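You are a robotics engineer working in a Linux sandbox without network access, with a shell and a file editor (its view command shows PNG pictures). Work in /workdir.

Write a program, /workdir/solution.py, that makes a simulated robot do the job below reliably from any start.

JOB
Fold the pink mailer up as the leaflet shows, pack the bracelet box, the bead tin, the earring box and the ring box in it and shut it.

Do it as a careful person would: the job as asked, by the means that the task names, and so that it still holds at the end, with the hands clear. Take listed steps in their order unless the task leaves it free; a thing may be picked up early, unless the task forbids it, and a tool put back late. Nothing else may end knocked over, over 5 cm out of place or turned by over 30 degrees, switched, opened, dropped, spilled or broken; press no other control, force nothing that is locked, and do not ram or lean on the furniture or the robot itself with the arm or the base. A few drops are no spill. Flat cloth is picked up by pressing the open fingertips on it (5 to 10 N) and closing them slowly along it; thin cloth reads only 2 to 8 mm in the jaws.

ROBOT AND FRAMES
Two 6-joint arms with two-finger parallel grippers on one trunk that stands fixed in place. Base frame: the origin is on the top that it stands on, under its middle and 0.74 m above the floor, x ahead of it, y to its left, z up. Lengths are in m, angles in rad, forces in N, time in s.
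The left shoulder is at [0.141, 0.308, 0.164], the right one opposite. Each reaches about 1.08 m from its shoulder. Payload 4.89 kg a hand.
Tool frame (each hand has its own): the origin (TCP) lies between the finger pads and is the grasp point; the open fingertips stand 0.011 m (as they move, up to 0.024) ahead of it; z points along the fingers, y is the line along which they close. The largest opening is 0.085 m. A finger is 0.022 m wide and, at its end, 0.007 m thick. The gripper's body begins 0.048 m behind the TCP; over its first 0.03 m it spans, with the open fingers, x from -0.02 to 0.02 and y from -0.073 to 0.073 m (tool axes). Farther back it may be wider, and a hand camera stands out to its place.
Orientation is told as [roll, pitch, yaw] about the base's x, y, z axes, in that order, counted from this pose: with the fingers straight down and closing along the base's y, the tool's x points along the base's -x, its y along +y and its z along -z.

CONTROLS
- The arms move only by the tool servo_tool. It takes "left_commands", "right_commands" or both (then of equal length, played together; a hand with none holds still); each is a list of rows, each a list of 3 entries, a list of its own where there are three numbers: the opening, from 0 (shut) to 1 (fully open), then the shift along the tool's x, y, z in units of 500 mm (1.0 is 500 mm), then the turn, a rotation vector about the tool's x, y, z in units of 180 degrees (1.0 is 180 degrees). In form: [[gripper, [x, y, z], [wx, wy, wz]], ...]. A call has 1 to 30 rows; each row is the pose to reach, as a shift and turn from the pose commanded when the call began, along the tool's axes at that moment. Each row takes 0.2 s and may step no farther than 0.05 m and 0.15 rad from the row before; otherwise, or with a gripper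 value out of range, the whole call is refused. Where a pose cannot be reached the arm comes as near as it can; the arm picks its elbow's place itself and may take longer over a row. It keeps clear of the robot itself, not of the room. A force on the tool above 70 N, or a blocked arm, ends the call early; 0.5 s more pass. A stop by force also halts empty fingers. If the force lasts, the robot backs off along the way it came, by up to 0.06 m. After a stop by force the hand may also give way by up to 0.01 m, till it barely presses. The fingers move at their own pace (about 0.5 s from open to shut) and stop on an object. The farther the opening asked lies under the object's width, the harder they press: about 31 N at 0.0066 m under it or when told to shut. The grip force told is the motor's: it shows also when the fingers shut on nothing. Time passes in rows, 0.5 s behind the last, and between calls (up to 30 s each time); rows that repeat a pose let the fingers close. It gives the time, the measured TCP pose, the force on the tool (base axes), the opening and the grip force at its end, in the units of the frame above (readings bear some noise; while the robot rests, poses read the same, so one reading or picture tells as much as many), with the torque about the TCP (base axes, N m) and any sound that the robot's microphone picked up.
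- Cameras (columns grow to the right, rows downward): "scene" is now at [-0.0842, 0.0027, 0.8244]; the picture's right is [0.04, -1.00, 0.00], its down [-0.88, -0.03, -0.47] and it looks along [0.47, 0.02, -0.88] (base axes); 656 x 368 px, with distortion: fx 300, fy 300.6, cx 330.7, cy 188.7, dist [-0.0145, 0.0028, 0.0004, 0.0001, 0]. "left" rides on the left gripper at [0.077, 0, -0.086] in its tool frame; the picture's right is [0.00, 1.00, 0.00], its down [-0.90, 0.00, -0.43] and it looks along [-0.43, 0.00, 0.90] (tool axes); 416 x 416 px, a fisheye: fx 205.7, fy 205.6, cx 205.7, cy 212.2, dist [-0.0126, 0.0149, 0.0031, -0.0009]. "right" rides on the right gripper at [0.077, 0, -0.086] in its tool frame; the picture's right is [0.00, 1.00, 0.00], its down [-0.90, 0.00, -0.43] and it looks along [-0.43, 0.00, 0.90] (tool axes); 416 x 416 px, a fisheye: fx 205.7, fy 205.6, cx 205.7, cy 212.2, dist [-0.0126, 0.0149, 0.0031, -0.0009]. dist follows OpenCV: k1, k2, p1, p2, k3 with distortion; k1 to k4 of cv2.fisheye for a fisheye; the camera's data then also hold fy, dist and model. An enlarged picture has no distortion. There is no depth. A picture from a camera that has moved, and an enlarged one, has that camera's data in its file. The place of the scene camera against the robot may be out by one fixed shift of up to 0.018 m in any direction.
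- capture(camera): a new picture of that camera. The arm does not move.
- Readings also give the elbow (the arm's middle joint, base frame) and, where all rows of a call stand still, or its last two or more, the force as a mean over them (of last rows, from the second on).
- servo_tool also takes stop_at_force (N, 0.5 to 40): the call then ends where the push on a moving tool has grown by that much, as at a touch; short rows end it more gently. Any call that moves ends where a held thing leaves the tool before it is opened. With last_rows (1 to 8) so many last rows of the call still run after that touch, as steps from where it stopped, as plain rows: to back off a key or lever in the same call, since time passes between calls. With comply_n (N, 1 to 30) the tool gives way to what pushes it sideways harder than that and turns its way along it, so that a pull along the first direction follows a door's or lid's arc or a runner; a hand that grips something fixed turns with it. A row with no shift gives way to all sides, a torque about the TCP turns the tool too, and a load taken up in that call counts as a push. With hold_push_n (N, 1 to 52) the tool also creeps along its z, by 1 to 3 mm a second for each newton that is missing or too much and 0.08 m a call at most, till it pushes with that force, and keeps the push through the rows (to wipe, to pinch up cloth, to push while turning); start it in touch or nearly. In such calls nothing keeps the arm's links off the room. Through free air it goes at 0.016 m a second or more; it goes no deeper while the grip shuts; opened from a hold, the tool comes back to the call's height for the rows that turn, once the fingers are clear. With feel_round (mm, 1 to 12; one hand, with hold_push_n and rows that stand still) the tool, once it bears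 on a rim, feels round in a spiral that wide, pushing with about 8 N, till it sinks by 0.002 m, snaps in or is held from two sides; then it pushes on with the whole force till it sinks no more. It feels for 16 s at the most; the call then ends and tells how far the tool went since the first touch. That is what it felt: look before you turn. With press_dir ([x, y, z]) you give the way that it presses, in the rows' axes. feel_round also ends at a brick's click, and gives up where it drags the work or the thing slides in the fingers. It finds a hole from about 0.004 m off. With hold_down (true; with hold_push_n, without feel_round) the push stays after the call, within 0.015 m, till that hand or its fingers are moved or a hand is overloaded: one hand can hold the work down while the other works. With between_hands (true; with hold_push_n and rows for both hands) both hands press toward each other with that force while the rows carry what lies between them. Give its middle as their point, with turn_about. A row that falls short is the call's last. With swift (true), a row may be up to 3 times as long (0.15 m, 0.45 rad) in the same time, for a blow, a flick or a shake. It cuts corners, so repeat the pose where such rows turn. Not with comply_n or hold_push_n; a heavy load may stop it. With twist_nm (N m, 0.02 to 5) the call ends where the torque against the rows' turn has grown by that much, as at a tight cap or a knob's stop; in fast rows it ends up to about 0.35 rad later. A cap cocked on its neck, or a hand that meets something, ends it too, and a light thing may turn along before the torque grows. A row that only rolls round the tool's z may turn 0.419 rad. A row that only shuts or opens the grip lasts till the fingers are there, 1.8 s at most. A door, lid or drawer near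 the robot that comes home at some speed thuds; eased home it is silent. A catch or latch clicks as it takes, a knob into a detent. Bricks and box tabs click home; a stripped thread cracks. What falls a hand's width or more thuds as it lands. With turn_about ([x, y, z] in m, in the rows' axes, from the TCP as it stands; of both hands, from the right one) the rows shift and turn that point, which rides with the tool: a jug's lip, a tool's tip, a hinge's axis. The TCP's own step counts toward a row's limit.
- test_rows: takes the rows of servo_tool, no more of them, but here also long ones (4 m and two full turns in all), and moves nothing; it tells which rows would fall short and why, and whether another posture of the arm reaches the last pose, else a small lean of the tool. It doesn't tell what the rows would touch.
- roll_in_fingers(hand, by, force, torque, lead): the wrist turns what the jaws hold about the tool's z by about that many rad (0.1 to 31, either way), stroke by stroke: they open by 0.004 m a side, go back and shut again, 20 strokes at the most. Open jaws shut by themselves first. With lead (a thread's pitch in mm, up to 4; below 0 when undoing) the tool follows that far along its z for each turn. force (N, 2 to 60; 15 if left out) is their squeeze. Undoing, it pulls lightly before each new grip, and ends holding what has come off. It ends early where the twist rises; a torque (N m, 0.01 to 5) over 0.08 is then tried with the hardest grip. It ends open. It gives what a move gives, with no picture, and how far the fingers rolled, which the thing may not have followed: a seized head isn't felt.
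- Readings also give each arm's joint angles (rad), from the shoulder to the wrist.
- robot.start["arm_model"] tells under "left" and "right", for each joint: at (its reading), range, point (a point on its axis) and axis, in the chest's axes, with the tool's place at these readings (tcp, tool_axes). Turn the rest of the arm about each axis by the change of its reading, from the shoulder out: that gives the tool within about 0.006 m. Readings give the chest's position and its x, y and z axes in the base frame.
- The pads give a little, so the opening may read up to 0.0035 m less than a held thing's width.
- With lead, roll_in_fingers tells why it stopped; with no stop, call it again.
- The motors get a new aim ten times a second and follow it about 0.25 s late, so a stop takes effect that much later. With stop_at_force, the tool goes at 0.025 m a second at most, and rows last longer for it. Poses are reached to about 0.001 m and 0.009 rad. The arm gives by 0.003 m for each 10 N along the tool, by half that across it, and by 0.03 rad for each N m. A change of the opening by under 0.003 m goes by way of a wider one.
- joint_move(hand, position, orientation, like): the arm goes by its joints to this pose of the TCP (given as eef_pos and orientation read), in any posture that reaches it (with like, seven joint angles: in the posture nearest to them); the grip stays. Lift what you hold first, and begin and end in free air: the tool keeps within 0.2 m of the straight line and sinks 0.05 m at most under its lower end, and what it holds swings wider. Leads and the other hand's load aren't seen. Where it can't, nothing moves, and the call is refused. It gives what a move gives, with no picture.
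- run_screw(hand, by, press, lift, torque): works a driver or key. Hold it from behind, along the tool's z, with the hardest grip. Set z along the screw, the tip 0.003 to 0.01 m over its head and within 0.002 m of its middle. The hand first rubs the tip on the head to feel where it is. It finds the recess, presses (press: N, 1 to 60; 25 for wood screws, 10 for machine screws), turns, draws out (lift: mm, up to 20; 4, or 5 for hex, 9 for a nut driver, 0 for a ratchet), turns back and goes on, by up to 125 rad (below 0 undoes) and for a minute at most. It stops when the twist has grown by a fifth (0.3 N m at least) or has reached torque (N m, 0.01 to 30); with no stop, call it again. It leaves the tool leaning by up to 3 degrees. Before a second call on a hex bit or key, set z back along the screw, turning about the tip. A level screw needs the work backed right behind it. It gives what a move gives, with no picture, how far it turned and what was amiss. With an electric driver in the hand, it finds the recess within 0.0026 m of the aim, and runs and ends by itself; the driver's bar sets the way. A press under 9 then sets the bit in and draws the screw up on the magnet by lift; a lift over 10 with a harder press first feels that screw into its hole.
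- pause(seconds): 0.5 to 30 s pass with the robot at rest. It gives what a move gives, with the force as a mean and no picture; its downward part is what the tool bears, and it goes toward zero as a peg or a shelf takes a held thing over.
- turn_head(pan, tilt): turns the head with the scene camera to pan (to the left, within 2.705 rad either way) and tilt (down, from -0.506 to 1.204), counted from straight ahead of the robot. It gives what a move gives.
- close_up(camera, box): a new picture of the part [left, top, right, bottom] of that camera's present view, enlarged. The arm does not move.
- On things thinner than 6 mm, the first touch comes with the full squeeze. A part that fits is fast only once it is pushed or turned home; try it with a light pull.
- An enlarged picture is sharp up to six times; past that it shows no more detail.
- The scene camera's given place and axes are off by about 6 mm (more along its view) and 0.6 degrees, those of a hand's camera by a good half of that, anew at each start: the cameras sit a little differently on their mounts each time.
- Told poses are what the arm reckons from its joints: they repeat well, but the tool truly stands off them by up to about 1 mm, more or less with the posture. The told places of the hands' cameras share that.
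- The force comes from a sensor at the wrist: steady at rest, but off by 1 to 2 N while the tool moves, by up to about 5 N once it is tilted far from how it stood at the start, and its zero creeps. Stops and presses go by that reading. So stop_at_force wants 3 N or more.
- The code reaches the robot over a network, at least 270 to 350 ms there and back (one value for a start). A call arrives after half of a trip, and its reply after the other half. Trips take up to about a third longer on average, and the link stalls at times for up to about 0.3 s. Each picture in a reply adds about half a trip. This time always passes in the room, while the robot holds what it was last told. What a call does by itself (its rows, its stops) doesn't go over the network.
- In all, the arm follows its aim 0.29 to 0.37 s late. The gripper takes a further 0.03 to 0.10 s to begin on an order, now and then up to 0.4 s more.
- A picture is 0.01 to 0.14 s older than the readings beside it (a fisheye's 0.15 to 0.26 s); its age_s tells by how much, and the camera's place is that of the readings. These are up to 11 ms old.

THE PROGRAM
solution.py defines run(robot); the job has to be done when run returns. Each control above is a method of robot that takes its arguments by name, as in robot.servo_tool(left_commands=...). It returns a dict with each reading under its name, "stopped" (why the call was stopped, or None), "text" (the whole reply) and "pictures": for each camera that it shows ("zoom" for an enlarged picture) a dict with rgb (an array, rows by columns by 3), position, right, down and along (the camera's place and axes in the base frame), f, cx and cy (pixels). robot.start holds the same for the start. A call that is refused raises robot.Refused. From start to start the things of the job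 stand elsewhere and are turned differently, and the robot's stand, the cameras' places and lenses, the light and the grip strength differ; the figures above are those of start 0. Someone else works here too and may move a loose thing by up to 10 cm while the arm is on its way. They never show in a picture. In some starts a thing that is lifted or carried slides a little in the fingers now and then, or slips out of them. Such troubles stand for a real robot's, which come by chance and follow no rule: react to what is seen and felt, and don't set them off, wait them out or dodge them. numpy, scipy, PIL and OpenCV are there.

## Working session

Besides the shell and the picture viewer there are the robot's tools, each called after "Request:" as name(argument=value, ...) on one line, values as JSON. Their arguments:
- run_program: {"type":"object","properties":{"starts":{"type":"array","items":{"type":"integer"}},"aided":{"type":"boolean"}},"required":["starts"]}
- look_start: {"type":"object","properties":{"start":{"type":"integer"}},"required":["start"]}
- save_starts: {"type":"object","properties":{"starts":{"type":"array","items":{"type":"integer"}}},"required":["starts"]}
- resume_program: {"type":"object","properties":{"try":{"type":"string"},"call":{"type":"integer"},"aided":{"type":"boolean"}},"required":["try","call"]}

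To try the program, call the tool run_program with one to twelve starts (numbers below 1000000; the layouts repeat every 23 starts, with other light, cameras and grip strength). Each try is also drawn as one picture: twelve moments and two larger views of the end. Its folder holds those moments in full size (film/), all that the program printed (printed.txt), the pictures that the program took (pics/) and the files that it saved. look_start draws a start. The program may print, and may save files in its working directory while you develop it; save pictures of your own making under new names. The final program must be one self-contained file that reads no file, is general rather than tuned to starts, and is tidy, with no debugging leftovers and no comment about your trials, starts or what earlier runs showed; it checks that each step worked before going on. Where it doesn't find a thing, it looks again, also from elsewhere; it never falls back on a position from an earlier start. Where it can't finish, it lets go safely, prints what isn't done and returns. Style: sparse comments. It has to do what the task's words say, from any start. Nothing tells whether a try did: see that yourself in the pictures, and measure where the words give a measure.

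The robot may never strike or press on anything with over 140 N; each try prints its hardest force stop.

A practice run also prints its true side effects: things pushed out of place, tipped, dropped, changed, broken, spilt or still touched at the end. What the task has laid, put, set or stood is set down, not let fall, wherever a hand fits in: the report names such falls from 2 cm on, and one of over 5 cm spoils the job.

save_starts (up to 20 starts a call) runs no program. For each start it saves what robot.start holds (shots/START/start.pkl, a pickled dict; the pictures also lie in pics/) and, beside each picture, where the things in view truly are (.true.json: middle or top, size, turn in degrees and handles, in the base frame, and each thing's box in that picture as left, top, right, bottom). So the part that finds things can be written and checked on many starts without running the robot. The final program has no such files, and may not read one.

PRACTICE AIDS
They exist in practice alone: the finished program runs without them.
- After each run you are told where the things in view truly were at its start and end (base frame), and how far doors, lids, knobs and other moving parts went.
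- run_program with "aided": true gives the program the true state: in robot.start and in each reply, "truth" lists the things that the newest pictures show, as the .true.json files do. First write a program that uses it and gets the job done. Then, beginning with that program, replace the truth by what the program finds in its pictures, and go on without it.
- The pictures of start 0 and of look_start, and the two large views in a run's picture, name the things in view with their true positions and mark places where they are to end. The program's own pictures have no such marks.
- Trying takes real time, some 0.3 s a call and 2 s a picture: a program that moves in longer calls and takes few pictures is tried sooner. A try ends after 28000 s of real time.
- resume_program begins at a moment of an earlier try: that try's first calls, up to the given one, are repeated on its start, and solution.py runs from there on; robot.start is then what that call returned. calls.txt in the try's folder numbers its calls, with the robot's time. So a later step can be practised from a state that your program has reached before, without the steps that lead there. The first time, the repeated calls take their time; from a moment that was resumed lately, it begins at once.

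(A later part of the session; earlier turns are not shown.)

Request:
run_program(starts=[70,72,29,53,55,79,34,36,38,63,43,44], aided=true)

```text
start 70: the program ran to its end; ended at 1059 s after 463 calls; force stops 0; side effects: none; picture: runs/042_start70/film.png
truly, at the start (base frame, m): pink mailer middle [0.056, 0.175, 0.001], turned -106.0 degrees; bracelet box middle [0.13, -0.206, 0.016], turned 96.0 degrees; pink mailer inside top [0.06, 0.174, 0.002], turned -106.0 degrees; bead tin middle [0.206, -0.196, 0.017], turned 93.0 degrees; earring box middle [0.285, -0.185, 0.017], turned 102.0 degrees; ring box middle [0.364, -0.174, 0.017], turned 94.0 degrees; mailer leaflet middle [0.494, 0.173, 0.133], turned -79.0 degrees; purple beaded t-shirt middle [0.584, -0.201, 0.034], its own corners (two of the hem, then the upper outer ends) [[0.505, -0.209, 0.001], [0.576, -0.197, 0.001], [0.633, -0.298, 0.001], [0.53, -0.125, 0.001]], the middle of its top edge [0.671, -0.225, 0.008], 20% lying open; order tray middle [0.25, -0.19, 0.006], turned 98.0 degrees; pink mailer tuck flap middle [0.301, 0.104, 0.001], turned to -0.0 degrees (shut 90.0, open 0.0); teal beaded t-shirt middle [0.576, 0.501, 0.034], its own corners (two of the hem, then the upper outer ends) [[0.655, 0.509, 0.001], [0.584, 0.497, 0.001], [0.527, 0.599, 0.001], [0.63, 0.426, 0.001]], the middle of its top edge [0.489, 0.525, 0.008], 20% lying open
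truly, at the end (base frame, m): pink mailer middle [0.221, 0.113, 0.001], turned -104.0 degrees; pink mailer inside top [0.225, 0.112, 0.002], turned -104.0 degrees; mailer leaflet middle [0.494, 0.173, 0.133], turned -79.0 degrees; teal beaded t-shirt middle [0.576, 0.501, 0.034], its own corners (two of the hem, then the upper outer ends) [[0.655, 0.509, 0.001], [0.584, 0.497, 0.001], [0.527, 0.599, 0.001], [0.63, 0.426, 0.001]], the middle of its top edge [0.489, 0.525, 0.008], 20% lying open; pink mailer left wall top middle [0.242, 0.194, 0.063], turned to 93.0 degrees (shut 90.0, open 0.0); pink mailer left outer wall middle [0.242, 0.196, 0.032], turned to 89.6 degrees (shut 90.0, open 0.0); pink mailer left inner wall middle [0.241, 0.191, 0.032], turned to 86.4 degrees (shut 90.0, open 0.0)
truly, parts that move: pink mailer tuck flap turns from 90 (shut) to 0 (open) degrees: -0 at the start, -0.1 to 105.4 on the way, 85.8 at the end; pink mailer lid turns from 90 (shut) to 0 (open) degrees: -0 at the start, -65.4 to 93.6 on the way, 93.6 at the end; pink mailer back wall turns from 90 (shut) to 0 (open) degrees: -0 at the start, -0 to 146.2 on the way, 87.8 at the end; pink mailer left lid wing turns from 90 (shut) to 0 (open) degrees: 0 at the start, 0 to 172 on the way, 91.4 at the end; pink mailer left back ear turns from 90 (shut) to 0 (open) degrees: 0 at the start, -19.4 to 149.6 on the way, 89.5 at the end; pink mailer right lid wing turns from 90 (shut) to 0 (open) degrees: 0 at the start, 0 to 172 on the way, 91.5 at the end; pink mailer right back ear turns from 90 (shut) to 0 (open) degrees: 0 at the start, -19.4 to 147.3 on the way, 89.5 at the end; pink mailer left outer wall turns from 90 (shut) to 0 (open) degrees: -0 at the start, -0 to 90.4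 on the way, 89.6 at the end
The mailer is folded, packed and shut.

start 72: the program ran to its end; ended at 1001 s after 443 calls; force stops 0; side effects: none; picture: runs/042_start72/film.png
truly, at the start (base frame, m): pink mailer middle [0.041, 0.151, 0.001], turned -83.0 degrees; bracelet box middle [0.276, -0.382, 0.016], turned -165.0 degrees; pink mailer inside top [0.045, 0.152, 0.002], turned -83.0 degrees; bead tin middle [0.254, -0.309, 0.017], turned -168.0 degrees; earring box middle [0.23, -0.232, 0.017], turned -159.0 degrees; ring box middle [0.207, -0.156, 0.017], turned -167.0 degrees; mailer leaflet middle [0.496, 0.154, 0.133], turned -90.0 degrees; purple beaded t-shirt middle [0.584, -0.201, 0.034], its own corners (two of the hem, then the upper outer ends) [[0.505, -0.209, 0.001], [0.576, -0.197, 0.001], [0.633, -0.299, 0.001], [0.529, -0.125, 0.001]], the middle of its top edge [0.671, -0.225, 0.008], 20% lying open
truly, at the end (base frame, m): pink mailer middle [0.229, 0.111, 0.001], turned -112.0 degrees; pink mailer inside top [0.233, 0.11, 0.002], turned -112.0 degrees; teal beaded t-shirt middle [0.576, 0.501, 0.034], its own corners (two of the hem, then the upper outer ends) [[0.655, 0.509, 0.001], [0.584, 0.497, 0.001], [0.527, 0.599, 0.001], [0.631, 0.425, 0.001]], the middle of its top edge [0.489, 0.525, 0.008], 20% lying open; mailer leaflet middle [0.496, 0.154, 0.133], turned -90.0 degrees; pink mailer left wall top middle [0.26, 0.189, 0.063], turned to 95.2 degrees (shut 90.0, open 0.0); order tray middle [0.241, -0.266, 0.006], turned -163.0 degrees; pink mailer left outer wall middle [0.261, 0.191, 0.032], turned to 89.6 degrees (shut 90.0, open 0.0); pink mailer left lid wing middle [0.257, 0.183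, 0.038], turned to 91.6 degrees (shut 90.0, open 0.0); pink mailer left inner wall middle [0.259, 0.186, 0.032], turned to 84.1 degrees (shut 90.0, open 0.0)
truly, parts that move: pink mailer lid turns from 90 (shut) to 0 (open) degrees: -0 at the start, -60.9 to 90.7 on the way, 90.6 at the end; pink mailer back wall turns from 90 (shut) to 0 (open) degrees: -0 at the start, -0 to 143.1 on the way, 91.2 at the end; pink mailer right lid wing turns from 90 (shut) to 0 (open) degrees: 0 at the start, 0 to 172 on the way, 91.9 at the end; pink mailer tuck flap turns from 90 (shut) to 0 (open) degrees: -0 at the start, -0 to 111 on the way, 89 at the end; pink mailer right back ear turns from 90 (shut) to 0 (open) degrees: 0 at the start, -10.4 to 145.5 on the way, 89.5 at the end; pink mailer left lid wing turns from 90 (shut) to 0 (open) degrees: 0 at the start, 0 to 172 on the way, 91.6 at the end; pink mailer left back ear turns from 90 (shut) to 0 (open) degrees: 0 at the start, -10.4 to 148.3 on the way, 89.5 at the end; pink mailer right outer wall turns from 90 (shut) to 0 (open) degrees: -0 at the start, -0 to 90.4 on the way, 89.6 at the end
The mailer is folded, packed and shut.

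start 29: the program ran to its end; ended at 702 s after 290 calls; force stops 1, the hardest at 70 N; side effects: none; picture: runs/042_start29/film.png
truly, at the start (base frame, m): pink mailer middle [0.098, 0.136, 0.001], turned -87.0 degrees; bracelet box middle [0.371, -0.264, 0.016], turned -98.0 degrees; pink mailer inside top [0.102, 0.136, 0.002], turned -87.0 degrees; bead tin middle [0.295, -0.256, 0.017], turned -101.0 degrees; earring box middle [0.215, -0.249, 0.017], turned -92.0 degrees; ring box middle [0.135, -0.241, 0.017], turned -100.0 degrees; mailer leaflet middle [0.477, 0.163, 0.133], turned -88.0 degrees; purple beaded t-shirt middle [0.584, -0.201, 0.034], its own corners (two of the hem, then the upper outer ends) [[0.505, -0.209, 0.001], [0.576, -0.197, 0.001], [0.633, -0.298, 0.001], [0.53, -0.125, 0.001]], the middle of its top edge [0.671, -0.225, 0.008], 20% lying open; pink mailer tuck flap middle [0.353, 0.147, 0.001], turned to -0.0 degrees (shut 90.0, open 0.0); pink mailer right lid wing middle [0.276, 0.043, 0.001], turned to 0.0 degrees (shut 90.0, open 0.0); pink mailer lid middle [0.271, 0.144, 0.001], turned to -0.0 degrees (shut 90.0, open 0.0); pink mailer right back ear middle [0.188, 0.032, 0.001], turned to 0.0 degrees (shut 90.0, open 0.0); order tray middle [0.25, -0.252, 0.006], turned -96.0 degrees; pink mailer back wall middle [0.185, 0.14, 0.001], turned to -0.0 degrees (shut 90.0, open 0.0); pink mailer left lid wing middle [0.267, 0.244, 0.001], turned to 0.0 degrees (shut 90.0, open 0.0); pink mailer right inner wall middle [0.106, -0.047, 0.001], turned to 0.0 degrees (shut 90.0, open 0.0)
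truly, at the end (base frame, m): pink mailer middle [0.214, 0.15, 0.001], turned 119.0 degrees; bracelet box middle [0.371, -0.264, 0.016], turned -98.0 degrees; pink mailer inside top [0.211, 0.148, 0.002], turned 119.0 degrees; bead tin middle [0.295, -0.256, 0.017], turned -101.0 degrees; earring box middle [0.215, -0.249, 0.017], turned -92.0 degrees; ring box middle [0.135, -0.241, 0.017], turned -100.0 degrees; teal beaded t-shirt middle [0.576, 0.501, 0.034], its own corners (two of the hem, then the upper outer ends) [[0.655, 0.509, 0.001], [0.584, 0.497, 0.001], [0.527, 0.599, 0.001], [0.63, 0.426, 0.001]], the middle of its top edge [0.489, 0.525, 0.008], 20% lying open; mailer leaflet middle [0.477, 0.163, 0.133], turned -88.0 degrees; order tray middle [0.25, -0.252, 0.006], turned -96.0 degrees; pink mailer right front ear middle [0.201, 0.239, 0.031], turned to 87.9 degrees (shut 90.0, open 0.0); pink mailer front wall middle [0.264, 0.178, 0.032], turned to 88.4 degrees (shut 90.0, open 0.0)
truly, parts that move: pink mailer tuck flap turns from 90 (shut) to 0 (open) degrees: -0 at the start, -1.4 to 4.8 on the way, -0.4 at the end; pink mailer right lid wing turns from 90 (shut) to 0 (open) degrees: 0 at the start, 0 to 0.1 on the way, 0.1 at the end; pink mailer lid turns from 90 (shut) to 0 (open) degrees: -0 at the start, -61.8 to 13.5 on the way, -27 at the end; pink mailer right back ear turns from 90 (shut) to 0 (open) degrees: 0 at the start, -12 to 144.3 on the way, 85.3 at the end; pink mailer back wall turns from 90 (shut) to 0 (open) degrees: -0 at the start, -0 to 142.9 on the way, 62.6 at the end; pink mailer left lid wing turns from 90 (shut) to 0 (open) degrees: 0 at the start, 0 to 0.2 on the way, 0.2 at the end; pink mailer right inner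 wall turns from 90 (shut) to 0 (open) degrees: 0 at the start, -0.1 to 0 on the way, -0.1 at the end; pink mailer left back ear turns from 90 (shut) to 0 (open) degrees: 0 at the start, -12 to 146.1 on the way, 86.8 at the end
Trying again: a move was stopped in row 9 (left hand): the force on the tool passed its limit at 70 N (the readings are from after the stop); the commanded pose is now the measured one
Trying again: the mailer has moved
Trying again: the mailer has moved
Trying again: the mailer has moved
Trying again: the mailer has moved
Trying again: the mailer has moved
FAILED the left outer wall, right outer wall would not go

start 53: the program ran to its end; ended at 1107 s after 525 calls; force stops 0; side effects: none; picture: runs/042_start53/film.png
truly, at the start (base frame, m): pink mailer middle [0.043, 0.153, 0.001], turned -78.0 degrees; bracelet box middle [0.212, -0.079, 0.016], turned 18.0 degrees; pink mailer inside top [0.047, 0.154, 0.002], turned -78.0 degrees; bead tin middle [0.238, -0.151, 0.017], turned 15.0 degrees; earring box middle [0.265, -0.227, 0.017], turned 24.0 degrees; ring box middle [0.292, -0.302, 0.017], turned 16.0 degrees; mailer leaflet middle [0.459, 0.148, 0.133], turned -91.0 degrees; purple beaded t-shirt middle [0.584, -0.201, 0.034], its own corners (two of the hem, then the upper outer ends) [[0.505, -0.209, 0.001], [0.576, -0.197, 0.001], [0.633, -0.299, 0.001], [0.529, -0.125, 0.001]], the middle of its top edge [0.671, -0.225, 0.008], 20% lying open
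truly, at the end (base frame, m): pink mailer inside top [0.163, 0.157, 0.002], turned -93.0 degrees; teal beaded t-shirt middle [0.576, 0.501, 0.034], its own corners (two of the hem, then the upper outer ends) [[0.655, 0.509, 0.001], [0.584, 0.497, 0.001], [0.527, 0.599, 0.001], [0.631, 0.425, 0.001]], the middle of its top edge [0.489, 0.525, 0.008], 20% lying open; mailer leaflet middle [0.459, 0.148, 0.133], turned -91.0 degrees; pink mailer left wall top middle [0.163, 0.241, 0.063], turned to 87.5 degrees (shut 90.0, open 0.0)
truly, parts that move: pink mailer lid turns from 90 (shut) to 0 (open) degrees: -0 at the start, -60.3 to 90.9 on the way, 90.9 at the end; pink mailer back wall turns from 90 (shut) to 0 (open) degrees: -0 at the start, -0 to 141.9 on the way, 91.2 at the end; pink mailer right lid wing turns from 90 (shut) to 0 (open) degrees: 0 at the start, 0 to 172 on the way, 91.8 at the end; pink mailer right back ear turns from 90 (shut) to 0 (open) degrees: 0 at the start, -8.1 to 145.8 on the way, 89.5 at the end; pink mailer tuck flap turns from 90 (shut) to 0 (open) degrees: -0 at the start, -0.1 to 110.9 on the way, 88.7 at the end; pink mailer left lid wing turns from 90 (shut) to 0 (open) degrees: 0 at the start, -0.1 to 172 on the way, 91.4 at the end; pink mailer left back ear turns from 90 (shut) to 0 (open) degrees: 0 at the start, -8.1 to 146.8 on the way, 89.5 at the end; pink mailer right outer wall turns from 90 (shut) to 0 (open) degrees: -0 at the start, -0 to 90.4 on the way, 89.6 at the end
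Trying again: the right hand missed the bead tin
The mailer is folded, packed and shut.

start 55: the program ran to its end; ended at 1099 s after 465 calls; force stops 0; side effects: none; picture: runs/042_start55/film.png
truly, at the start (base frame, m): pink mailer middle [0.045, 0.18, 0.001], turned -87.0 degrees; bracelet box middle [0.199, -0.238, 0.016], turned 41.0 degrees; pink mailer inside top [0.049, 0.18, 0.002], turned -87.0 degrees; bead tin middle [0.252, -0.294, 0.017], turned 38.0 degrees; earring box middle [0.307, -0.352, 0.017], turned 47.0 degrees; ring box middle [0.362, -0.41, 0.017], turned 39.0 degrees; purple beaded t-shirt middle [0.584, -0.201, 0.034], its own corners (two of the hem, then the upper outer ends) [[0.505, -0.209, 0.001], [0.576, -0.197, 0.001], [0.633, -0.298, 0.001], [0.53, -0.125, 0.001]], the middle of its top edge [0.671, -0.225, 0.008], 20% lying open; mailer leaflet middle [0.482, 0.166, 0.133], turned -99.0 degrees; pink mailer right lid wing middle [0.224, 0.088, 0.001], turned to 0.0 degrees (shut 90.0, open 0.0); pink mailer tuck flap middle [0.3, 0.193, 0.001], turned to -0.0 degrees (shut 90.0, open 0.0); order tray middle [0.283, -0.327, 0.006], turned 43.0 degrees
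truly, at the end (base frame, m): pink mailer middle [0.263, -0.055, 0.001], turned -123.0 degrees; bracelet box middle [0.286, -0.019, 0.012], turned 147.0 degrees; pink mailer inside top [0.267, -0.057, 0.002], turned -123.0 degrees; bead tin middle [0.243, -0.079, 0.013], turned -85.0 degrees; earring box middle [0.283, -0.028, 0.033], turned -123.0 degrees; ring box middle [0.362, -0.41, 0.017], turned 39.0 degrees; pink mailer tuck flap middle [0.35, -0.11, 0.185], turned to 46.4 degrees (shut 90.0, open 0.0); pink mailer right lid wing middle [0.276, -0.155, 0.123], turned to 90.9 degrees (shut 90.0, open 0.0); teal beaded t-shirt middle [0.576, 0.501, 0.034], its own corners (two of the hem, then the upper outer ends) [[0.655, 0.509, 0.001], [0.584, 0.497, 0.001], [0.527, 0.599, 0.001], [0.63, 0.426, 0.001]], the middle of its top edge [0.489, 0.525, 0.008], 20% lying open; order tray middle [0.283, -0.327, 0.006], turned 43.0 degrees; mailer leaflet middle [0.54, 0.176, 0.133], turned -96.0 degrees; pink mailer lid middle [0.334, -0.1, 0.111], turned to -28.6 degrees (shut 90.0, open 0.0)
truly, parts that move: pink mailer right lid wing turns from 90 (shut) to 0 (open) degrees: 0 at the start, 0 to 171.7 on the way, 90.9 at the end; pink mailer tuck flap turns from 90 (shut) to 0 (open) degrees: -0 at the start, -6.4 to 93.7 on the way, 46.4 at the end; pink mailer back wall turns from 90 (shut) to 0 (open) degrees: -0 at the start, -0 to 146.5 on the way, 89.3 at the end; pink mailer lid turns from 90 (shut) to 0 (open) degrees: -0 at the start, -58.1 to 13.6 on the way, -28.6 at the end; pink mailer right back ear turns from 90 (shut) to 0 (open) degrees: 0 at the start, -20.3 to 147.3 on the way, 89.5 at the end; pink mailer left lid wing turns from 90 (shut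) to 0 (open) degrees: 0 at the start, 0 to 171.5 on the way, 90.5 at the end; pink mailer left back ear turns from 90 (shut) to 0 (open) degrees: 0 at the start, -20.3 to 149.1 on the way, 89.5 at the end; pink mailer right outer wall turns from 90 (shut) to 0 (open) degrees: -0 at the start, -0.4 to 90.4 on the way, 89.6 at the end
Trying again: a move was stopped in row 4 (left hand): the arm was blocked (forearm on something outside); the commanded pose is now the measured one
Trying again: the ring box has moved
Trying again: the ring box has moved
Trying again: the ring box has moved
Trying again: the ring box has moved
Trying again: the ring box has moved
FAILED the ring box would not go

start 79: the program ran to its end; ended at 1054 s after 485 calls; force stops 0; side effects: none; picture: runs/042_start79/film.png
truly, at the start (base frame, m): pink mailer middle [0.045, 0.178, 0.001], turned -72.0 degrees; bracelet box middle [0.187, -0.261, 0.016], turned 106.0 degrees; pink mailer inside top [0.049, 0.179, 0.002], turned -72.0 degrees; bead tin middle [0.26, -0.237, 0.017], turned 103.0 degrees; earring box middle [0.336, -0.211, 0.017], turned 112.0 degrees; ring box middle [0.412, -0.186, 0.017], turned 104.0 degrees; purple beaded t-shirt middle [0.584, -0.201, 0.034], its own corners (two of the hem, then the upper outer ends) [[0.505, -0.209, 0.001], [0.576, -0.197, 0.001], [0.633, -0.298, 0.001], [0.53, -0.125, 0.001]], the middle of its top edge [0.671, -0.225, 0.008], 20% lying open; mailer leaflet middle [0.454, 0.167, 0.133], turned -84.0 degrees; order tray middle [0.303, -0.222, 0.006], turned 108.0 degrees
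truly, at the end (base frame, m): pink mailer middle [0.185, -0.044, 0.001], turned -73.0 degrees; pink mailer inside top [0.188, -0.043, 0.002], turned -73.0 degrees; mailer leaflet middle [0.454, 0.167, 0.133], turned -84.0 degrees; teal beaded t-shirt middle [0.576, 0.501, 0.034], its own corners (two of the hem, then the upper outer ends) [[0.655, 0.509, 0.001], [0.584, 0.497, 0.001], [0.527, 0.599, 0.001], [0.63, 0.426, 0.001]], the middle of its top edge [0.489, 0.525, 0.008], 20% lying open; order tray middle [0.303, -0.222, 0.006], turned 108.0 degrees
truly, parts that move: pink mailer back wall turns from 90 (shut) to 0 (open) degrees: -0 at the start, -0 to 147.2 on the way, 91.2 at the end; pink mailer lid turns from 90 (shut) to 0 (open) degrees: -0 at the start, -66.1 to 90.2 on the way, 90.2 at the end; pink mailer right back ear turns from 90 (shut) to 0 (open) degrees: 0 at the start, -22.2 to 147.2 on the way, 89.5 at the end; pink mailer right lid wing turns from 90 (shut) to 0 (open) degrees: 0 at the start, 0 to 172 on the way, 90.6 at the end; pink mailer right outer wall turns from 90 (shut) to 0 (open) degrees: -0 at the start, -0 to 90.4 on the way, 89.6 at the end; pink mailer tuck flap turns from 90 (shut) to 0 (open) degrees: -0 at the start, -0.1 to 111.1 on the way, 89.4 at the end; pink mailer left back ear turns from 90 (shut) to 0 (open) degrees: 0 at the start, -22.2 to 148.8 on the way, 89.5 at the end; pink mailer left lid wing turns from 90 (shut) to 0 (open) degrees: 0 at the start, 0 to 172 on the way, 91.8 at the end
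The mailer is folded, packed and shut.

start 34: the program ran to its end; ended at 101 s after 44 calls; force stops 0; side effects: none; picture: runs/042_start34/film.png
truly, at the start (base frame, m): pink mailer middle [0.094, 0.168, 0.001], turned -83.0 degrees; bracelet box middle [0.074, -0.21, 0.016], turned 96.0 degrees; pink mailer inside top [0.098, 0.168, 0.002], turned -83.0 degrees; bead tin middle [0.15, -0.2, 0.017], turned 93.0 degrees; earring box middle [0.229, -0.189, 0.017], turned 102.0 degrees; ring box middle [0.309, -0.179, 0.017], turned 94.0 degrees; mailer leaflet middle [0.477, 0.128, 0.133], turned -89.0 degrees; purple beaded t-shirt middle [0.584, -0.201, 0.034], its own corners (two of the hem, then the upper outer ends) [[0.505, -0.209, 0.001], [0.576, -0.197, 0.001], [0.633, -0.298, 0.001], [0.53, -0.125, 0.001]], the middle of its top edge [0.671, -0.225, 0.008], 20% lying open; pink mailer tuck flap middle [0.348, 0.197, 0.001], turned to -0.0 degrees (shut 90.0, open 0.0); pink mailer right lid wing middle [0.278, 0.088, 0.001], turned to 0.0 degrees (shut 90.0, open 0.0); pink mailer lid middle [0.266, 0.188, 0.001], turned to -0.0 degrees (shut 90.0, open 0.0)
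truly, at the end (base frame, m): pink mailer middle [0.09, 0.203, 0.001], turned -84.0 degrees; bracelet box middle [0.074, -0.21, 0.016], turned 96.0 degrees; pink mailer inside top [0.094, 0.204, 0.002], turned -84.0 degrees; bead tin middle [0.15, -0.2, 0.017], turned 93.0 degrees; earring box middle [0.229, -0.189, 0.017], turned 102.0 degrees; ring box middle [0.309, -0.179, 0.017], turned 94.0 degrees; teal beaded t-shirt middle [0.576, 0.501, 0.034], its own corners (two of the hem, then the upper outer ends) [[0.655, 0.509, 0.001], [0.584, 0.497, 0.001], [0.527, 0.599, 0.001], [0.63, 0.426, 0.001]], the middle of its top edge [0.489, 0.525, 0.008], 20% lying open; pink mailer left lid wing middle [0.252, 0.322, 0.001], turned to 0.0 degrees (shut 90.0, open 0.0); mailer leaflet middle [0.477, 0.128, 0.133], turned -89.0 degrees; pink mailer tuck flap middle [0.344, 0.23, 0.001], turned to 0.0 degrees (shut 90.0, open 0.0); purple beaded t-shirt middle [0.584, -0.201, 0.034], its own corners (two of the hem, then the upper outer ends) [[0.505, -0.209, 0.001], [0.576, -0.197, 0.001], [0.633, -0.298, 0.001], [0.53, -0.125, 0.001]], the middle of its top edge [0.671, -0.225, 0.008], 20% lying open; pink mailer lid middle [0.262, 0.222, 0.001], turned to 0.0 degrees (shut 90.0, open 0.0)
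truly, parts that move: pink mailer tuck flap turns from 90 (shut) to 0 (open) degrees: -0 at the start, -0 to -0 on the way, 0 at the end; pink mailer right lid wing turns from 90 (shut) to 0 (open) degrees: 0 at the start, 0 to 0 on the way, 0 at the end; pink mailer lid turns from 90 (shut) to 0 (open) degrees: -0 at the start, -0 to -0 on the way, 0 at the end; pink mailer back wall turns from 90 (shut) to 0 (open) degrees: -0 at the start, -0 to -0 on the way, -0 at the end; pink mailer left back ear turns from 90 (shut) to 0 (open) degrees: 0 at the start, 0 to 0 on the way, 0 at the end; pink mailer left lid wing turns from 90 (shut) to 0 (open) degrees: 0 at the start, 0 to 0 on the way, 0 at the end; pink mailer left outer wall turns from 90 (shut) to 0 (open) degrees: -0 at the start, -0 to -0 on the way, -0 at the end; pink mailer left wall top turns from 90 (shut) to 0 (open) degrees: 0 at the start, 0 to 0 on the way, 0 at the end
Trying again: no room for the front wall
Trying again: no room for the front wall
Trying again: no room for the front wall
Trying again: no room for the front wall
Trying again: no room for the front wall
FAILED the front wall would not go

start 36: the program ran to its end; ended at 1055 s after 473 calls; force stops 0; side effects: none; picture: runs/042_start36/film.png
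truly, at the start (base frame, m): pink mailer middle [0.044, 0.156, 0.001], turned -96.0 degrees; bracelet box middle [0.33, -0.282, 0.016], turned -95.0 degrees; pink mailer inside top [0.048, 0.156, 0.002], turned -96.0 degrees; bead tin middle [0.253, -0.278, 0.017], turned -98.0 degrees; earring box middle [0.173, -0.274, 0.017], turned -89.0 degrees; ring box middle [0.093, -0.27, 0.017], turned -97.0 degrees; mailer leaflet middle [0.479, 0.149, 0.133], turned -99.0 degrees; purple beaded t-shirt middle [0.584, -0.201, 0.034], its own corners (two of the hem, then the upper outer ends) [[0.505, -0.209, 0.001], [0.576, -0.197, 0.001], [0.633, -0.299, 0.001], [0.529, -0.125, 0.001]], the middle of its top edge [0.671, -0.225, 0.008], 20% lying open; pink mailer tuck flap middle [0.299, 0.131, 0.001], turned to -0.0 degrees (shut 90.0, open 0.0); pink mailer right lid wing middle [0.208, 0.039, 0.001], turned to 0.0 degrees (shut 90.0, open 0.0); pink mailer lid middle [0.216, 0.139, 0.001], turned to -0.0 degrees (shut 90.0, open 0.0); pink mailer left lid wing middle [0.227, 0.239, 0.001], turned to 0.0 degrees (shut 90.0, open 0.0)
truly, at the end (base frame, m): teal beaded t-shirt middle [0.576, 0.501, 0.034], its own corners (two of the hem, then the upper outer ends) [[0.655, 0.509, 0.001], [0.584, 0.497, 0.001], [0.527, 0.599, 0.001], [0.631, 0.425, 0.001]], the middle of its top edge [0.489, 0.525, 0.008], 20% lying open; pink mailer left wall top middle [0.519, -0.205, 0.065], turned to 89.6 degrees (shut 90.0, open 0.0); mailer leaflet middle [0.482, 0.15, 0.133], turned -98.0 degrees; pink mailer back wall middle [0.421, -0.183, 0.033], turned to 91.2 degrees (shut 90.0, open 0.0); pink mailer lid middle [0.461, -0.144, 0.062], turned to 90.9 degrees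 (shut 90.0, open 0.0); pink mailer left outer wall middle [0.52, -0.207, 0.034], turned to 89.6 degrees (shut 90.0, open 0.0); pink mailer left inner wall middle [0.517, -0.203, 0.034], turned to 89.7 degrees (shut 90.0, open 0.0); order tray middle [0.208, -0.276, 0.006], turned -93.0 degrees
truly, parts that move: pink mailer tuck flap turns from 90 (shut) to 0 (open) degrees: -0 at the start, -0 to 110.9 on the way, 88.7 at the end; pink mailer right lid wing turns from 90 (shut) to 0 (open) degrees: 0 at the start, -0.1 to 172 on the way, 91.3 at the end; pink mailer lid turns from 90 (shut) to 0 (open) degrees: -0 at the start, -62.3 to 90.9 on the way, 90.9 at the end; pink mailer left lid wing turns from 90 (shut) to 0 (open) degrees: 0 at the start, 0 to 172 on the way, 91 at the end; pink mailer back wall turns from 90 (shut) to 0 (open) degrees: -0 at the start, -0 to 143.4 on the way, 91.2 at the end; pink mailer left back ear turns from 90 (shut) to 0 (open) degrees: 0 at the start, -11.1 to 146.4 on the way, 89.5 at the end; pink mailer right back ear turns from 90 (shut) to 0 (open) degrees: 0 at the start, -11.1 to 147.1 on the way, 89.5 at the end; pink mailer left outer wall turns from 90 (shut) to 0 (open) degrees: -0 at the start, -0 to 90.4 on the way, 89.6 at the end
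Trying again: the bracelet box slipped from the fingers
Trying again: the left hand missed the ring box
The mailer is folded, packed and shut.

start 38: the program ran to its end; ended at 1047 s after 464 calls; force stops 0; side effects: none; picture: runs/042_start38/film.png
truly, at the start (base frame, m): pink mailer middle [0.074, 0.153, 0.001], turned -85.0 degrees; bracelet box middle [0.356, -0.277, 0.016], turned -112.0 degrees; pink mailer inside top [0.078, 0.153, 0.002], turned -85.0 degrees; bead tin middle [0.284, -0.25, 0.017], turned -115.0 degrees; earring box middle [0.209, -0.222, 0.017], turned -106.0 degrees; ring box middle [0.134, -0.195, 0.017], turned -114.0 degrees; mailer leaflet middle [0.476, 0.17, 0.133], turned -92.0 degrees; purple beaded t-shirt middle [0.584, -0.201, 0.034], its own corners (two of the hem, then the upper outer ends) [[0.505, -0.209, 0.001], [0.576, -0.197, 0.001], [0.633, -0.298, 0.001], [0.53, -0.125, 0.001]], the middle of its top edge [0.671, -0.225, 0.008], 20% lying open; pink mailer right lid wing middle [0.256, 0.067, 0.001], turned to 0.0 degrees (shut 90.0, open 0.0); pink mailer tuck flap middle [0.329, 0.174, 0.001], turned to -0.0 degrees (shut 90.0, open 0.0); pink mailer lid middle [0.247, 0.167, 0.001], turned to -0.0 degrees (shut 90.0, open 0.0); pink mailer right back ear middle [0.168, 0.052, 0.001], turned to 0.0 degrees (shut 90.0, open 0.0); order tray middle [0.242, -0.235, 0.006], turned -110.0 degrees; pink mailer back wall middle [0.161, 0.16, 0.001], turned to -0.0 degrees (shut 90.0, open 0.0); pink mailer left lid wing middle [0.239, 0.268, 0.001], turned to 0.0 degrees (shut 90.0, open 0.0)
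truly, at the end (base frame, m): pink mailer inside top [0.228, 0.039, 0.002], turned -58.0 degrees; mailer leaflet middle [0.48, 0.171, 0.133], turned -91.0 degrees; teal beaded t-shirt middle [0.576, 0.501, 0.034], its own corners (two of the hem, then the upper outer ends) [[0.655, 0.509, 0.001], [0.584, 0.497, 0.001], [0.527, 0.599, 0.001], [0.63, 0.426, 0.001]], the middle of its top edge [0.489, 0.525, 0.008], 20% lying open; order tray middle [0.242, -0.235, 0.006], turned -110.0 degrees
truly, parts that move: pink mailer right lid wing turns from 90 (shut) to 0 (open) degrees: 0 at the start, 0 to 172 on the way, 90.6 at the end; pink mailer tuck flap turns from 90 (shut) to 0 (open) degrees: -0 at the start, -1.3 to 107.7 on the way, 86.8 at the end; pink mailer lid turns from 90 (shut) to 0 (open) degrees: -0 at the start, -56.8 to 92.7 on the way, 92.7 at the end; pink mailer right back ear turns from 90 (shut) to 0 (open) degrees: 0 at the start, -20.3 to 145.1 on the way, 89.5 at the end; pink mailer back wall turns from 90 (shut) to 0 (open) degrees: -0 at the start, -0 to 146.6 on the way, 89.5 at the end; pink mailer left lid wing turns from 90 (shut) to 0 (open) degrees: 0 at the start, 0 to 169.8 on the way, 90.1 at the end; pink mailer left back ear turns from 90 (shut) to 0 (open) degrees: 0 at the start, -20.3 to 146.7 on the way, 89.5 at the end; pink mailer left outer wall turns from 90 (shut) to 0 (open) degrees: -0 at the start, -0 to 90.4 on the way, 89.6 at the end
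The mailer is folded, packed and shut.

start 63: the program ran to its end; ended at 1030 s after 483 calls; force stops 0; side effects: none; picture: runs/042_start63/film.png
truly, at the start (base frame, m): pink mailer middle [0.071, 0.172, 0.001], turned -111.0 degrees; bracelet box middle [0.057, -0.227, 0.016], turned 91.0 degrees; pink mailer inside top [0.075, 0.171, 0.002], turned -111.0 degrees; bead tin middle [0.134, -0.222, 0.017], turned 88.0 degrees; earring box middle [0.214, -0.218, 0.017], turned 97.0 degrees; ring box middle [0.293, -0.213, 0.017], turned 89.0 degrees; mailer leaflet middle [0.478, 0.119, 0.133], turned -107.0 degrees; purple beaded t-shirt middle [0.584, -0.201, 0.034], its own corners (two of the hem, then the upper outer ends) [[0.505, -0.209, 0.001], [0.576, -0.197, 0.001], [0.633, -0.298, 0.001], [0.53, -0.125, 0.001]], the middle of its top edge [0.671, -0.225, 0.008], 20% lying open; pink mailer tuck flap middle [0.31, 0.082, 0.001], turned to -0.0 degrees (shut 90.0, open 0.0)
truly, at the end (base frame, m): pink mailer middle [0.171, 0.202, 0.001], turned -134.0 degrees; bracelet box middle [0.056, -0.22, 0.016], turned 89.0 degrees; pink mailer inside top [0.174, 0.2, 0.002], turned -134.0 degrees; bead tin middle [0.138, -0.222, 0.017], turned 89.0 degrees; earring box middle [0.218, -0.217, 0.017], turned 98.0 degrees; ring box middle [0.298, -0.212, 0.017], turned 90.0 degrees; pink mailer tuck flap middle [0.248, 0.129, 0.184], turned to 46.4 degrees (shut 90.0, open 0.0); pink mailer right lid wing middle [0.166, 0.1, 0.123], turned to 90.2 degrees (shut 90.0, open 0.0); pink mailer lid middle [0.233, 0.143, 0.11], turned to -28.2 degrees (shut 90.0, open 0.0); pink mailer right outer wall middle [0.111, 0.14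, 0.032], turned to 89.6 degrees (shut 90.0, open 0.0); pink mailer left lid wing middle [0.273, 0.212, 0.123], turned to 91.4 degrees (shut 90.0, open 0.0); pink mailer right back ear middle [0.137, 0.119, 0.031], turned to 89.5 degrees (shut 90.0, open 0.0); pink mailer back wall middle [0.212, 0.163, 0.032], turned to 87.6 degrees (shut 90.0, open 0.0); pink mailer left wall top middle [0.229, 0.263, 0.063], turned to 90.6 degrees (shut 90.0, open 0.0); pink mailer left inner wall middle [0.227, 0.261, 0.033], turned to 88.9 degrees (shut 90.0, open 0.0); pink mailer left outer wall middle [0.23, 0.264, 0.032], turned to 89.6 degrees (shut 90.0, open 0.0)
truly, parts that move: pink mailer tuck flap turns from 90 (shut) to 0 (open) degrees: -0 at the start, -0.1 to 93.9 on the way, 46.4 at the end; pink mailer back wall turns from 90 (shut) to 0 (open) degrees: -0 at the start, -0 to 140.6 on the way, 87.6 at the end; pink mailer lid turns from 90 (shut) to 0 (open) degrees: -0 at the start, -51.1 to 14 on the way, -28.2 at the end; pink mailer left back ear turns from 90 (shut) to 0 (open) degrees: 0 at the start, -5.6 to 147.2 on the way, 89.5 at the end; pink mailer left lid wing turns from 90 (shut) to 0 (open) degrees: 0 at the start, 0 to 172 on the way, 91.4 at the end; pink mailer right back ear turns from 90 (shut) to 0 (open) degrees: 0 at the start, -5.6 to 146.9 on the way, 89.5 at the end; pink mailer right lid wing turns from 90 (shut) to 0 (open) degrees: 0 at the start, 0 to 171.1 on the way, 90.2 at the end; pink mailer left outer wall turns from 90 (shut) to 0 (open) degrees: -0 at the start, -0 to 90.4 on the way, 89.6 at the end
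Trying again: no free way for the right arm
Trying again: no free way for the right arm
Once more: cannot find the mailer
Once more: cannot find the mailer
FAILED cannot find the mailer

start 43: the program ran to its end; ended at 1083 s after 477 calls; force stops 0; side effects: none; picture: runs/042_start43/film.png
truly, at the start (base frame, m): pink mailer middle [0.085, 0.157, 0.001], turned -73.0 degrees; bracelet box middle [0.235, -0.159, 0.016], turned -3.0 degrees; pink mailer inside top [0.089, 0.158, 0.002], turned -73.0 degrees; bead tin middle [0.234, -0.236, 0.017], turned -6.0 degrees; earring box middle [0.233, -0.316, 0.017], turned 3.0 degrees; ring box middle [0.232, -0.396, 0.017], turned -5.0 degrees; mailer leaflet middle [0.48, 0.18, 0.133], turned -94.0 degrees; purple beaded t-shirt middle [0.584, -0.201, 0.034], its own corners (two of the hem, then the upper outer ends) [[0.505, -0.209, 0.001], [0.576, -0.197, 0.001], [0.633, -0.298, 0.001], [0.53, -0.125, 0.001]], the middle of its top edge [0.671, -0.225, 0.008], 20% lying open; pink mailer right lid wing middle [0.281, 0.113, 0.001], turned to 0.0 degrees (shut 90.0, open 0.0); pink mailer right back ear middle [0.199, 0.08, 0.001], turned to 0.0 degrees (shut 90.0, open 0.0); pink mailer right inner wall middle [0.14, -0.018, 0.001], turned to 0.0 degrees (shut 90.0, open 0.0); pink mailer right wall top middle [0.13, 0.014, 0.001], turned to 0.0 degrees (shut 90.0, open 0.0); order tray middle [0.233, -0.281, 0.006], turned -1.0 degrees; pink mailer right outer wall middle [0.12, 0.045, 0.001], turned to -0.0 degrees (shut 90.0, open 0.0); pink mailer tuck flap middle [0.329, 0.234, 0.001], turned to -0.0 degrees (shut 90.0, open 0.0)
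truly, at the end (base frame, m): pink mailer middle [0.252, 0.015, 0.001], turned -111.0 degrees; pink mailer inside top [0.255, 0.013, 0.002], turned -111.0 degrees; mailer leaflet middle [0.48, 0.18, 0.133], turned -94.0 degrees; teal beaded t-shirt middle [0.576, 0.501, 0.034], its own corners (two of the hem, then the upper outer ends) [[0.655, 0.509, 0.001], [0.584, 0.497, 0.001], [0.527, 0.599, 0.001], [0.63, 0.426, 0.001]], the middle of its top edge [0.489, 0.525, 0.008], 20% lying open; order tray middle [0.231, -0.289, 0.006], turned -2.0 degrees
truly, parts that move: pink mailer right lid wing turns from 90 (shut) to 0 (open) degrees: 0 at the start, 0 to 172 on the way, 91.3 at the end; pink mailer right back ear turns from 90 (shut) to 0 (open) degrees: 0 at the start, -20.8 to 146.9 on the way, 89.5 at the end; pink mailer right inner wall turns from 90 (shut) to 0 (open) degrees: 0 at the start, 0 to 103.9 on the way, 92.4 at the end; pink mailer right wall top turns from 90 (shut) to 0 (open) degrees: 0 at the start, 0 to 100.6 on the way, 87.1 at the end; pink mailer right outer wall turns from 90 (shut) to 0 (open) degrees: -0 at the start, -0.1 to 90.4 on the way, 89.6 at the end; pink mailer tuck flap turns from 90 (shut) to 0 (open) degrees: -0 at the start, -0 to 110.1 on the way, 87.3 at the end; pink mailer lid turns from 90 (shut) to 0 (open) degrees: -0 at the start, -66.7 to 92.2 on the way, 92.2 at the end; pink mailer back wall turns from 90 (shut) to 0 (open) degrees: -0 at the start, -0 to 146.7 on the way, 89.5 at the end
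The mailer is folded, packed and shut.

start 44: the program ran to its end; ended at 1124 s after 497 calls; force stops 0; side effects: none; picture: runs/042_start44/film.png
truly, at the start (base frame, m): pink mailer middle [0.073, 0.159, 0.001], turned -81.0 degrees; bracelet box middle [0.15, -0.289, 0.016], turned 83.0 degrees; pink mailer inside top [0.077, 0.159, 0.002], turned -81.0 degrees; bead tin middle [0.226, -0.297, 0.017], turned 80.0 degrees; earring box middle [0.306, -0.304, 0.017], turned 89.0 degrees; ring box middle [0.386, -0.312, 0.017], turned 81.0 degrees; mailer leaflet middle [0.456, 0.127, 0.133], turned -99.0 degrees; pink mailer right lid wing middle [0.26, 0.086, 0.001], turned to 0.0 degrees (shut 90.0, open 0.0); purple beaded t-shirt middle [0.584, -0.201, 0.034], its own corners (two of the hem, then the upper outer ends) [[0.505, -0.209, 0.001], [0.576, -0.197, 0.001], [0.633, -0.298, 0.001], [0.53, -0.125, 0.001]], the middle of its top edge [0.671, -0.225, 0.008], 20% lying open; pink mailer right back ear middle [0.174, 0.065, 0.001], turned to 0.0 degrees (shut 90.0, open 0.0); pink mailer tuck flap middle [0.325, 0.199, 0.001], turned to -0.0 degrees (shut 90.0, open 0.0); order tray middle [0.271, -0.301, 0.006], turned 85.0 degrees; pink mailer lid middle [0.243, 0.186, 0.001], turned to -0.0 degrees (shut 90.0, open 0.0); pink mailer right inner wall middle [0.101, -0.022, 0.001], turned to 0.0 degrees (shut 90.0, open 0.0); pink mailer right wall top middle [0.096, 0.01, 0.001], turned to 0.0 degrees (shut 90.0, open 0.0); pink mailer right outer wall middle [0.091, 0.043, 0.001], turned to -0.0 degrees (shut 90.0, open 0.0)
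truly, at the end (base frame, m): pink mailer middle [0.211, -0.067, 0.001], turned -47.0 degrees; pink mailer inside top [0.214, -0.065, 0.002], turned -47.0 degrees; teal beaded t-shirt middle [0.576, 0.501, 0.034], its own corners (two of the hem, then the upper outer ends) [[0.655, 0.509, 0.001], [0.584, 0.497, 0.001], [0.527, 0.599, 0.001], [0.63, 0.426, 0.001]], the middle of its top edge [0.489, 0.525, 0.008], 20% lying open; order tray middle [0.271, -0.301, 0.006], turned 85.0 degrees; mailer leaflet middle [0.47, 0.119, 0.133], turned -94.0 degrees; pink mailer right wall top middle [0.268, -0.128, 0.063], turned to 95.5 degrees (shut 90.0, open 0.0)
truly, parts that move: pink mailer right lid wing turns from 90 (shut) to 0 (open) degrees: 0 at the start, 0 to 172 on the way, 91.9 at the end; pink mailer right back ear turns from 90 (shut) to 0 (open) degrees: 0 at the start, -22 to 156.4 on the way, 89.9 at the end; pink mailer tuck flap turns from 90 (shut) to 0 (open) degrees: -0 at the start, -0.1 to 110.6 on the way, 89 at the end; pink mailer lid turns from 90 (shut) to 0 (open) degrees: -0 at the start, -67.3 to 90.6 on the way, 90.6 at the end; pink mailer right inner wall turns from 90 (shut) to 0 (open) degrees: 0 at the start, 0 to 105.3 on the way, 83.8 at the end; pink mailer right wall top turns from 90 (shut) to 0 (open) degrees: 0 at the start, -0.1 to 101.4 on the way, 95.5 at the end; pink mailer right outer wall turns from 90 (shut) to 0 (open) degrees: -0 at the start, -0.8 to 90.4 on the way, 89.6 at the end; pink mailer back wall turns from 90 (shut) to 0 (open) degrees: -0 at the start, -0 to 147.1 on the way, 91.2 at the end
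The mailer is folded, packed and shut.
```

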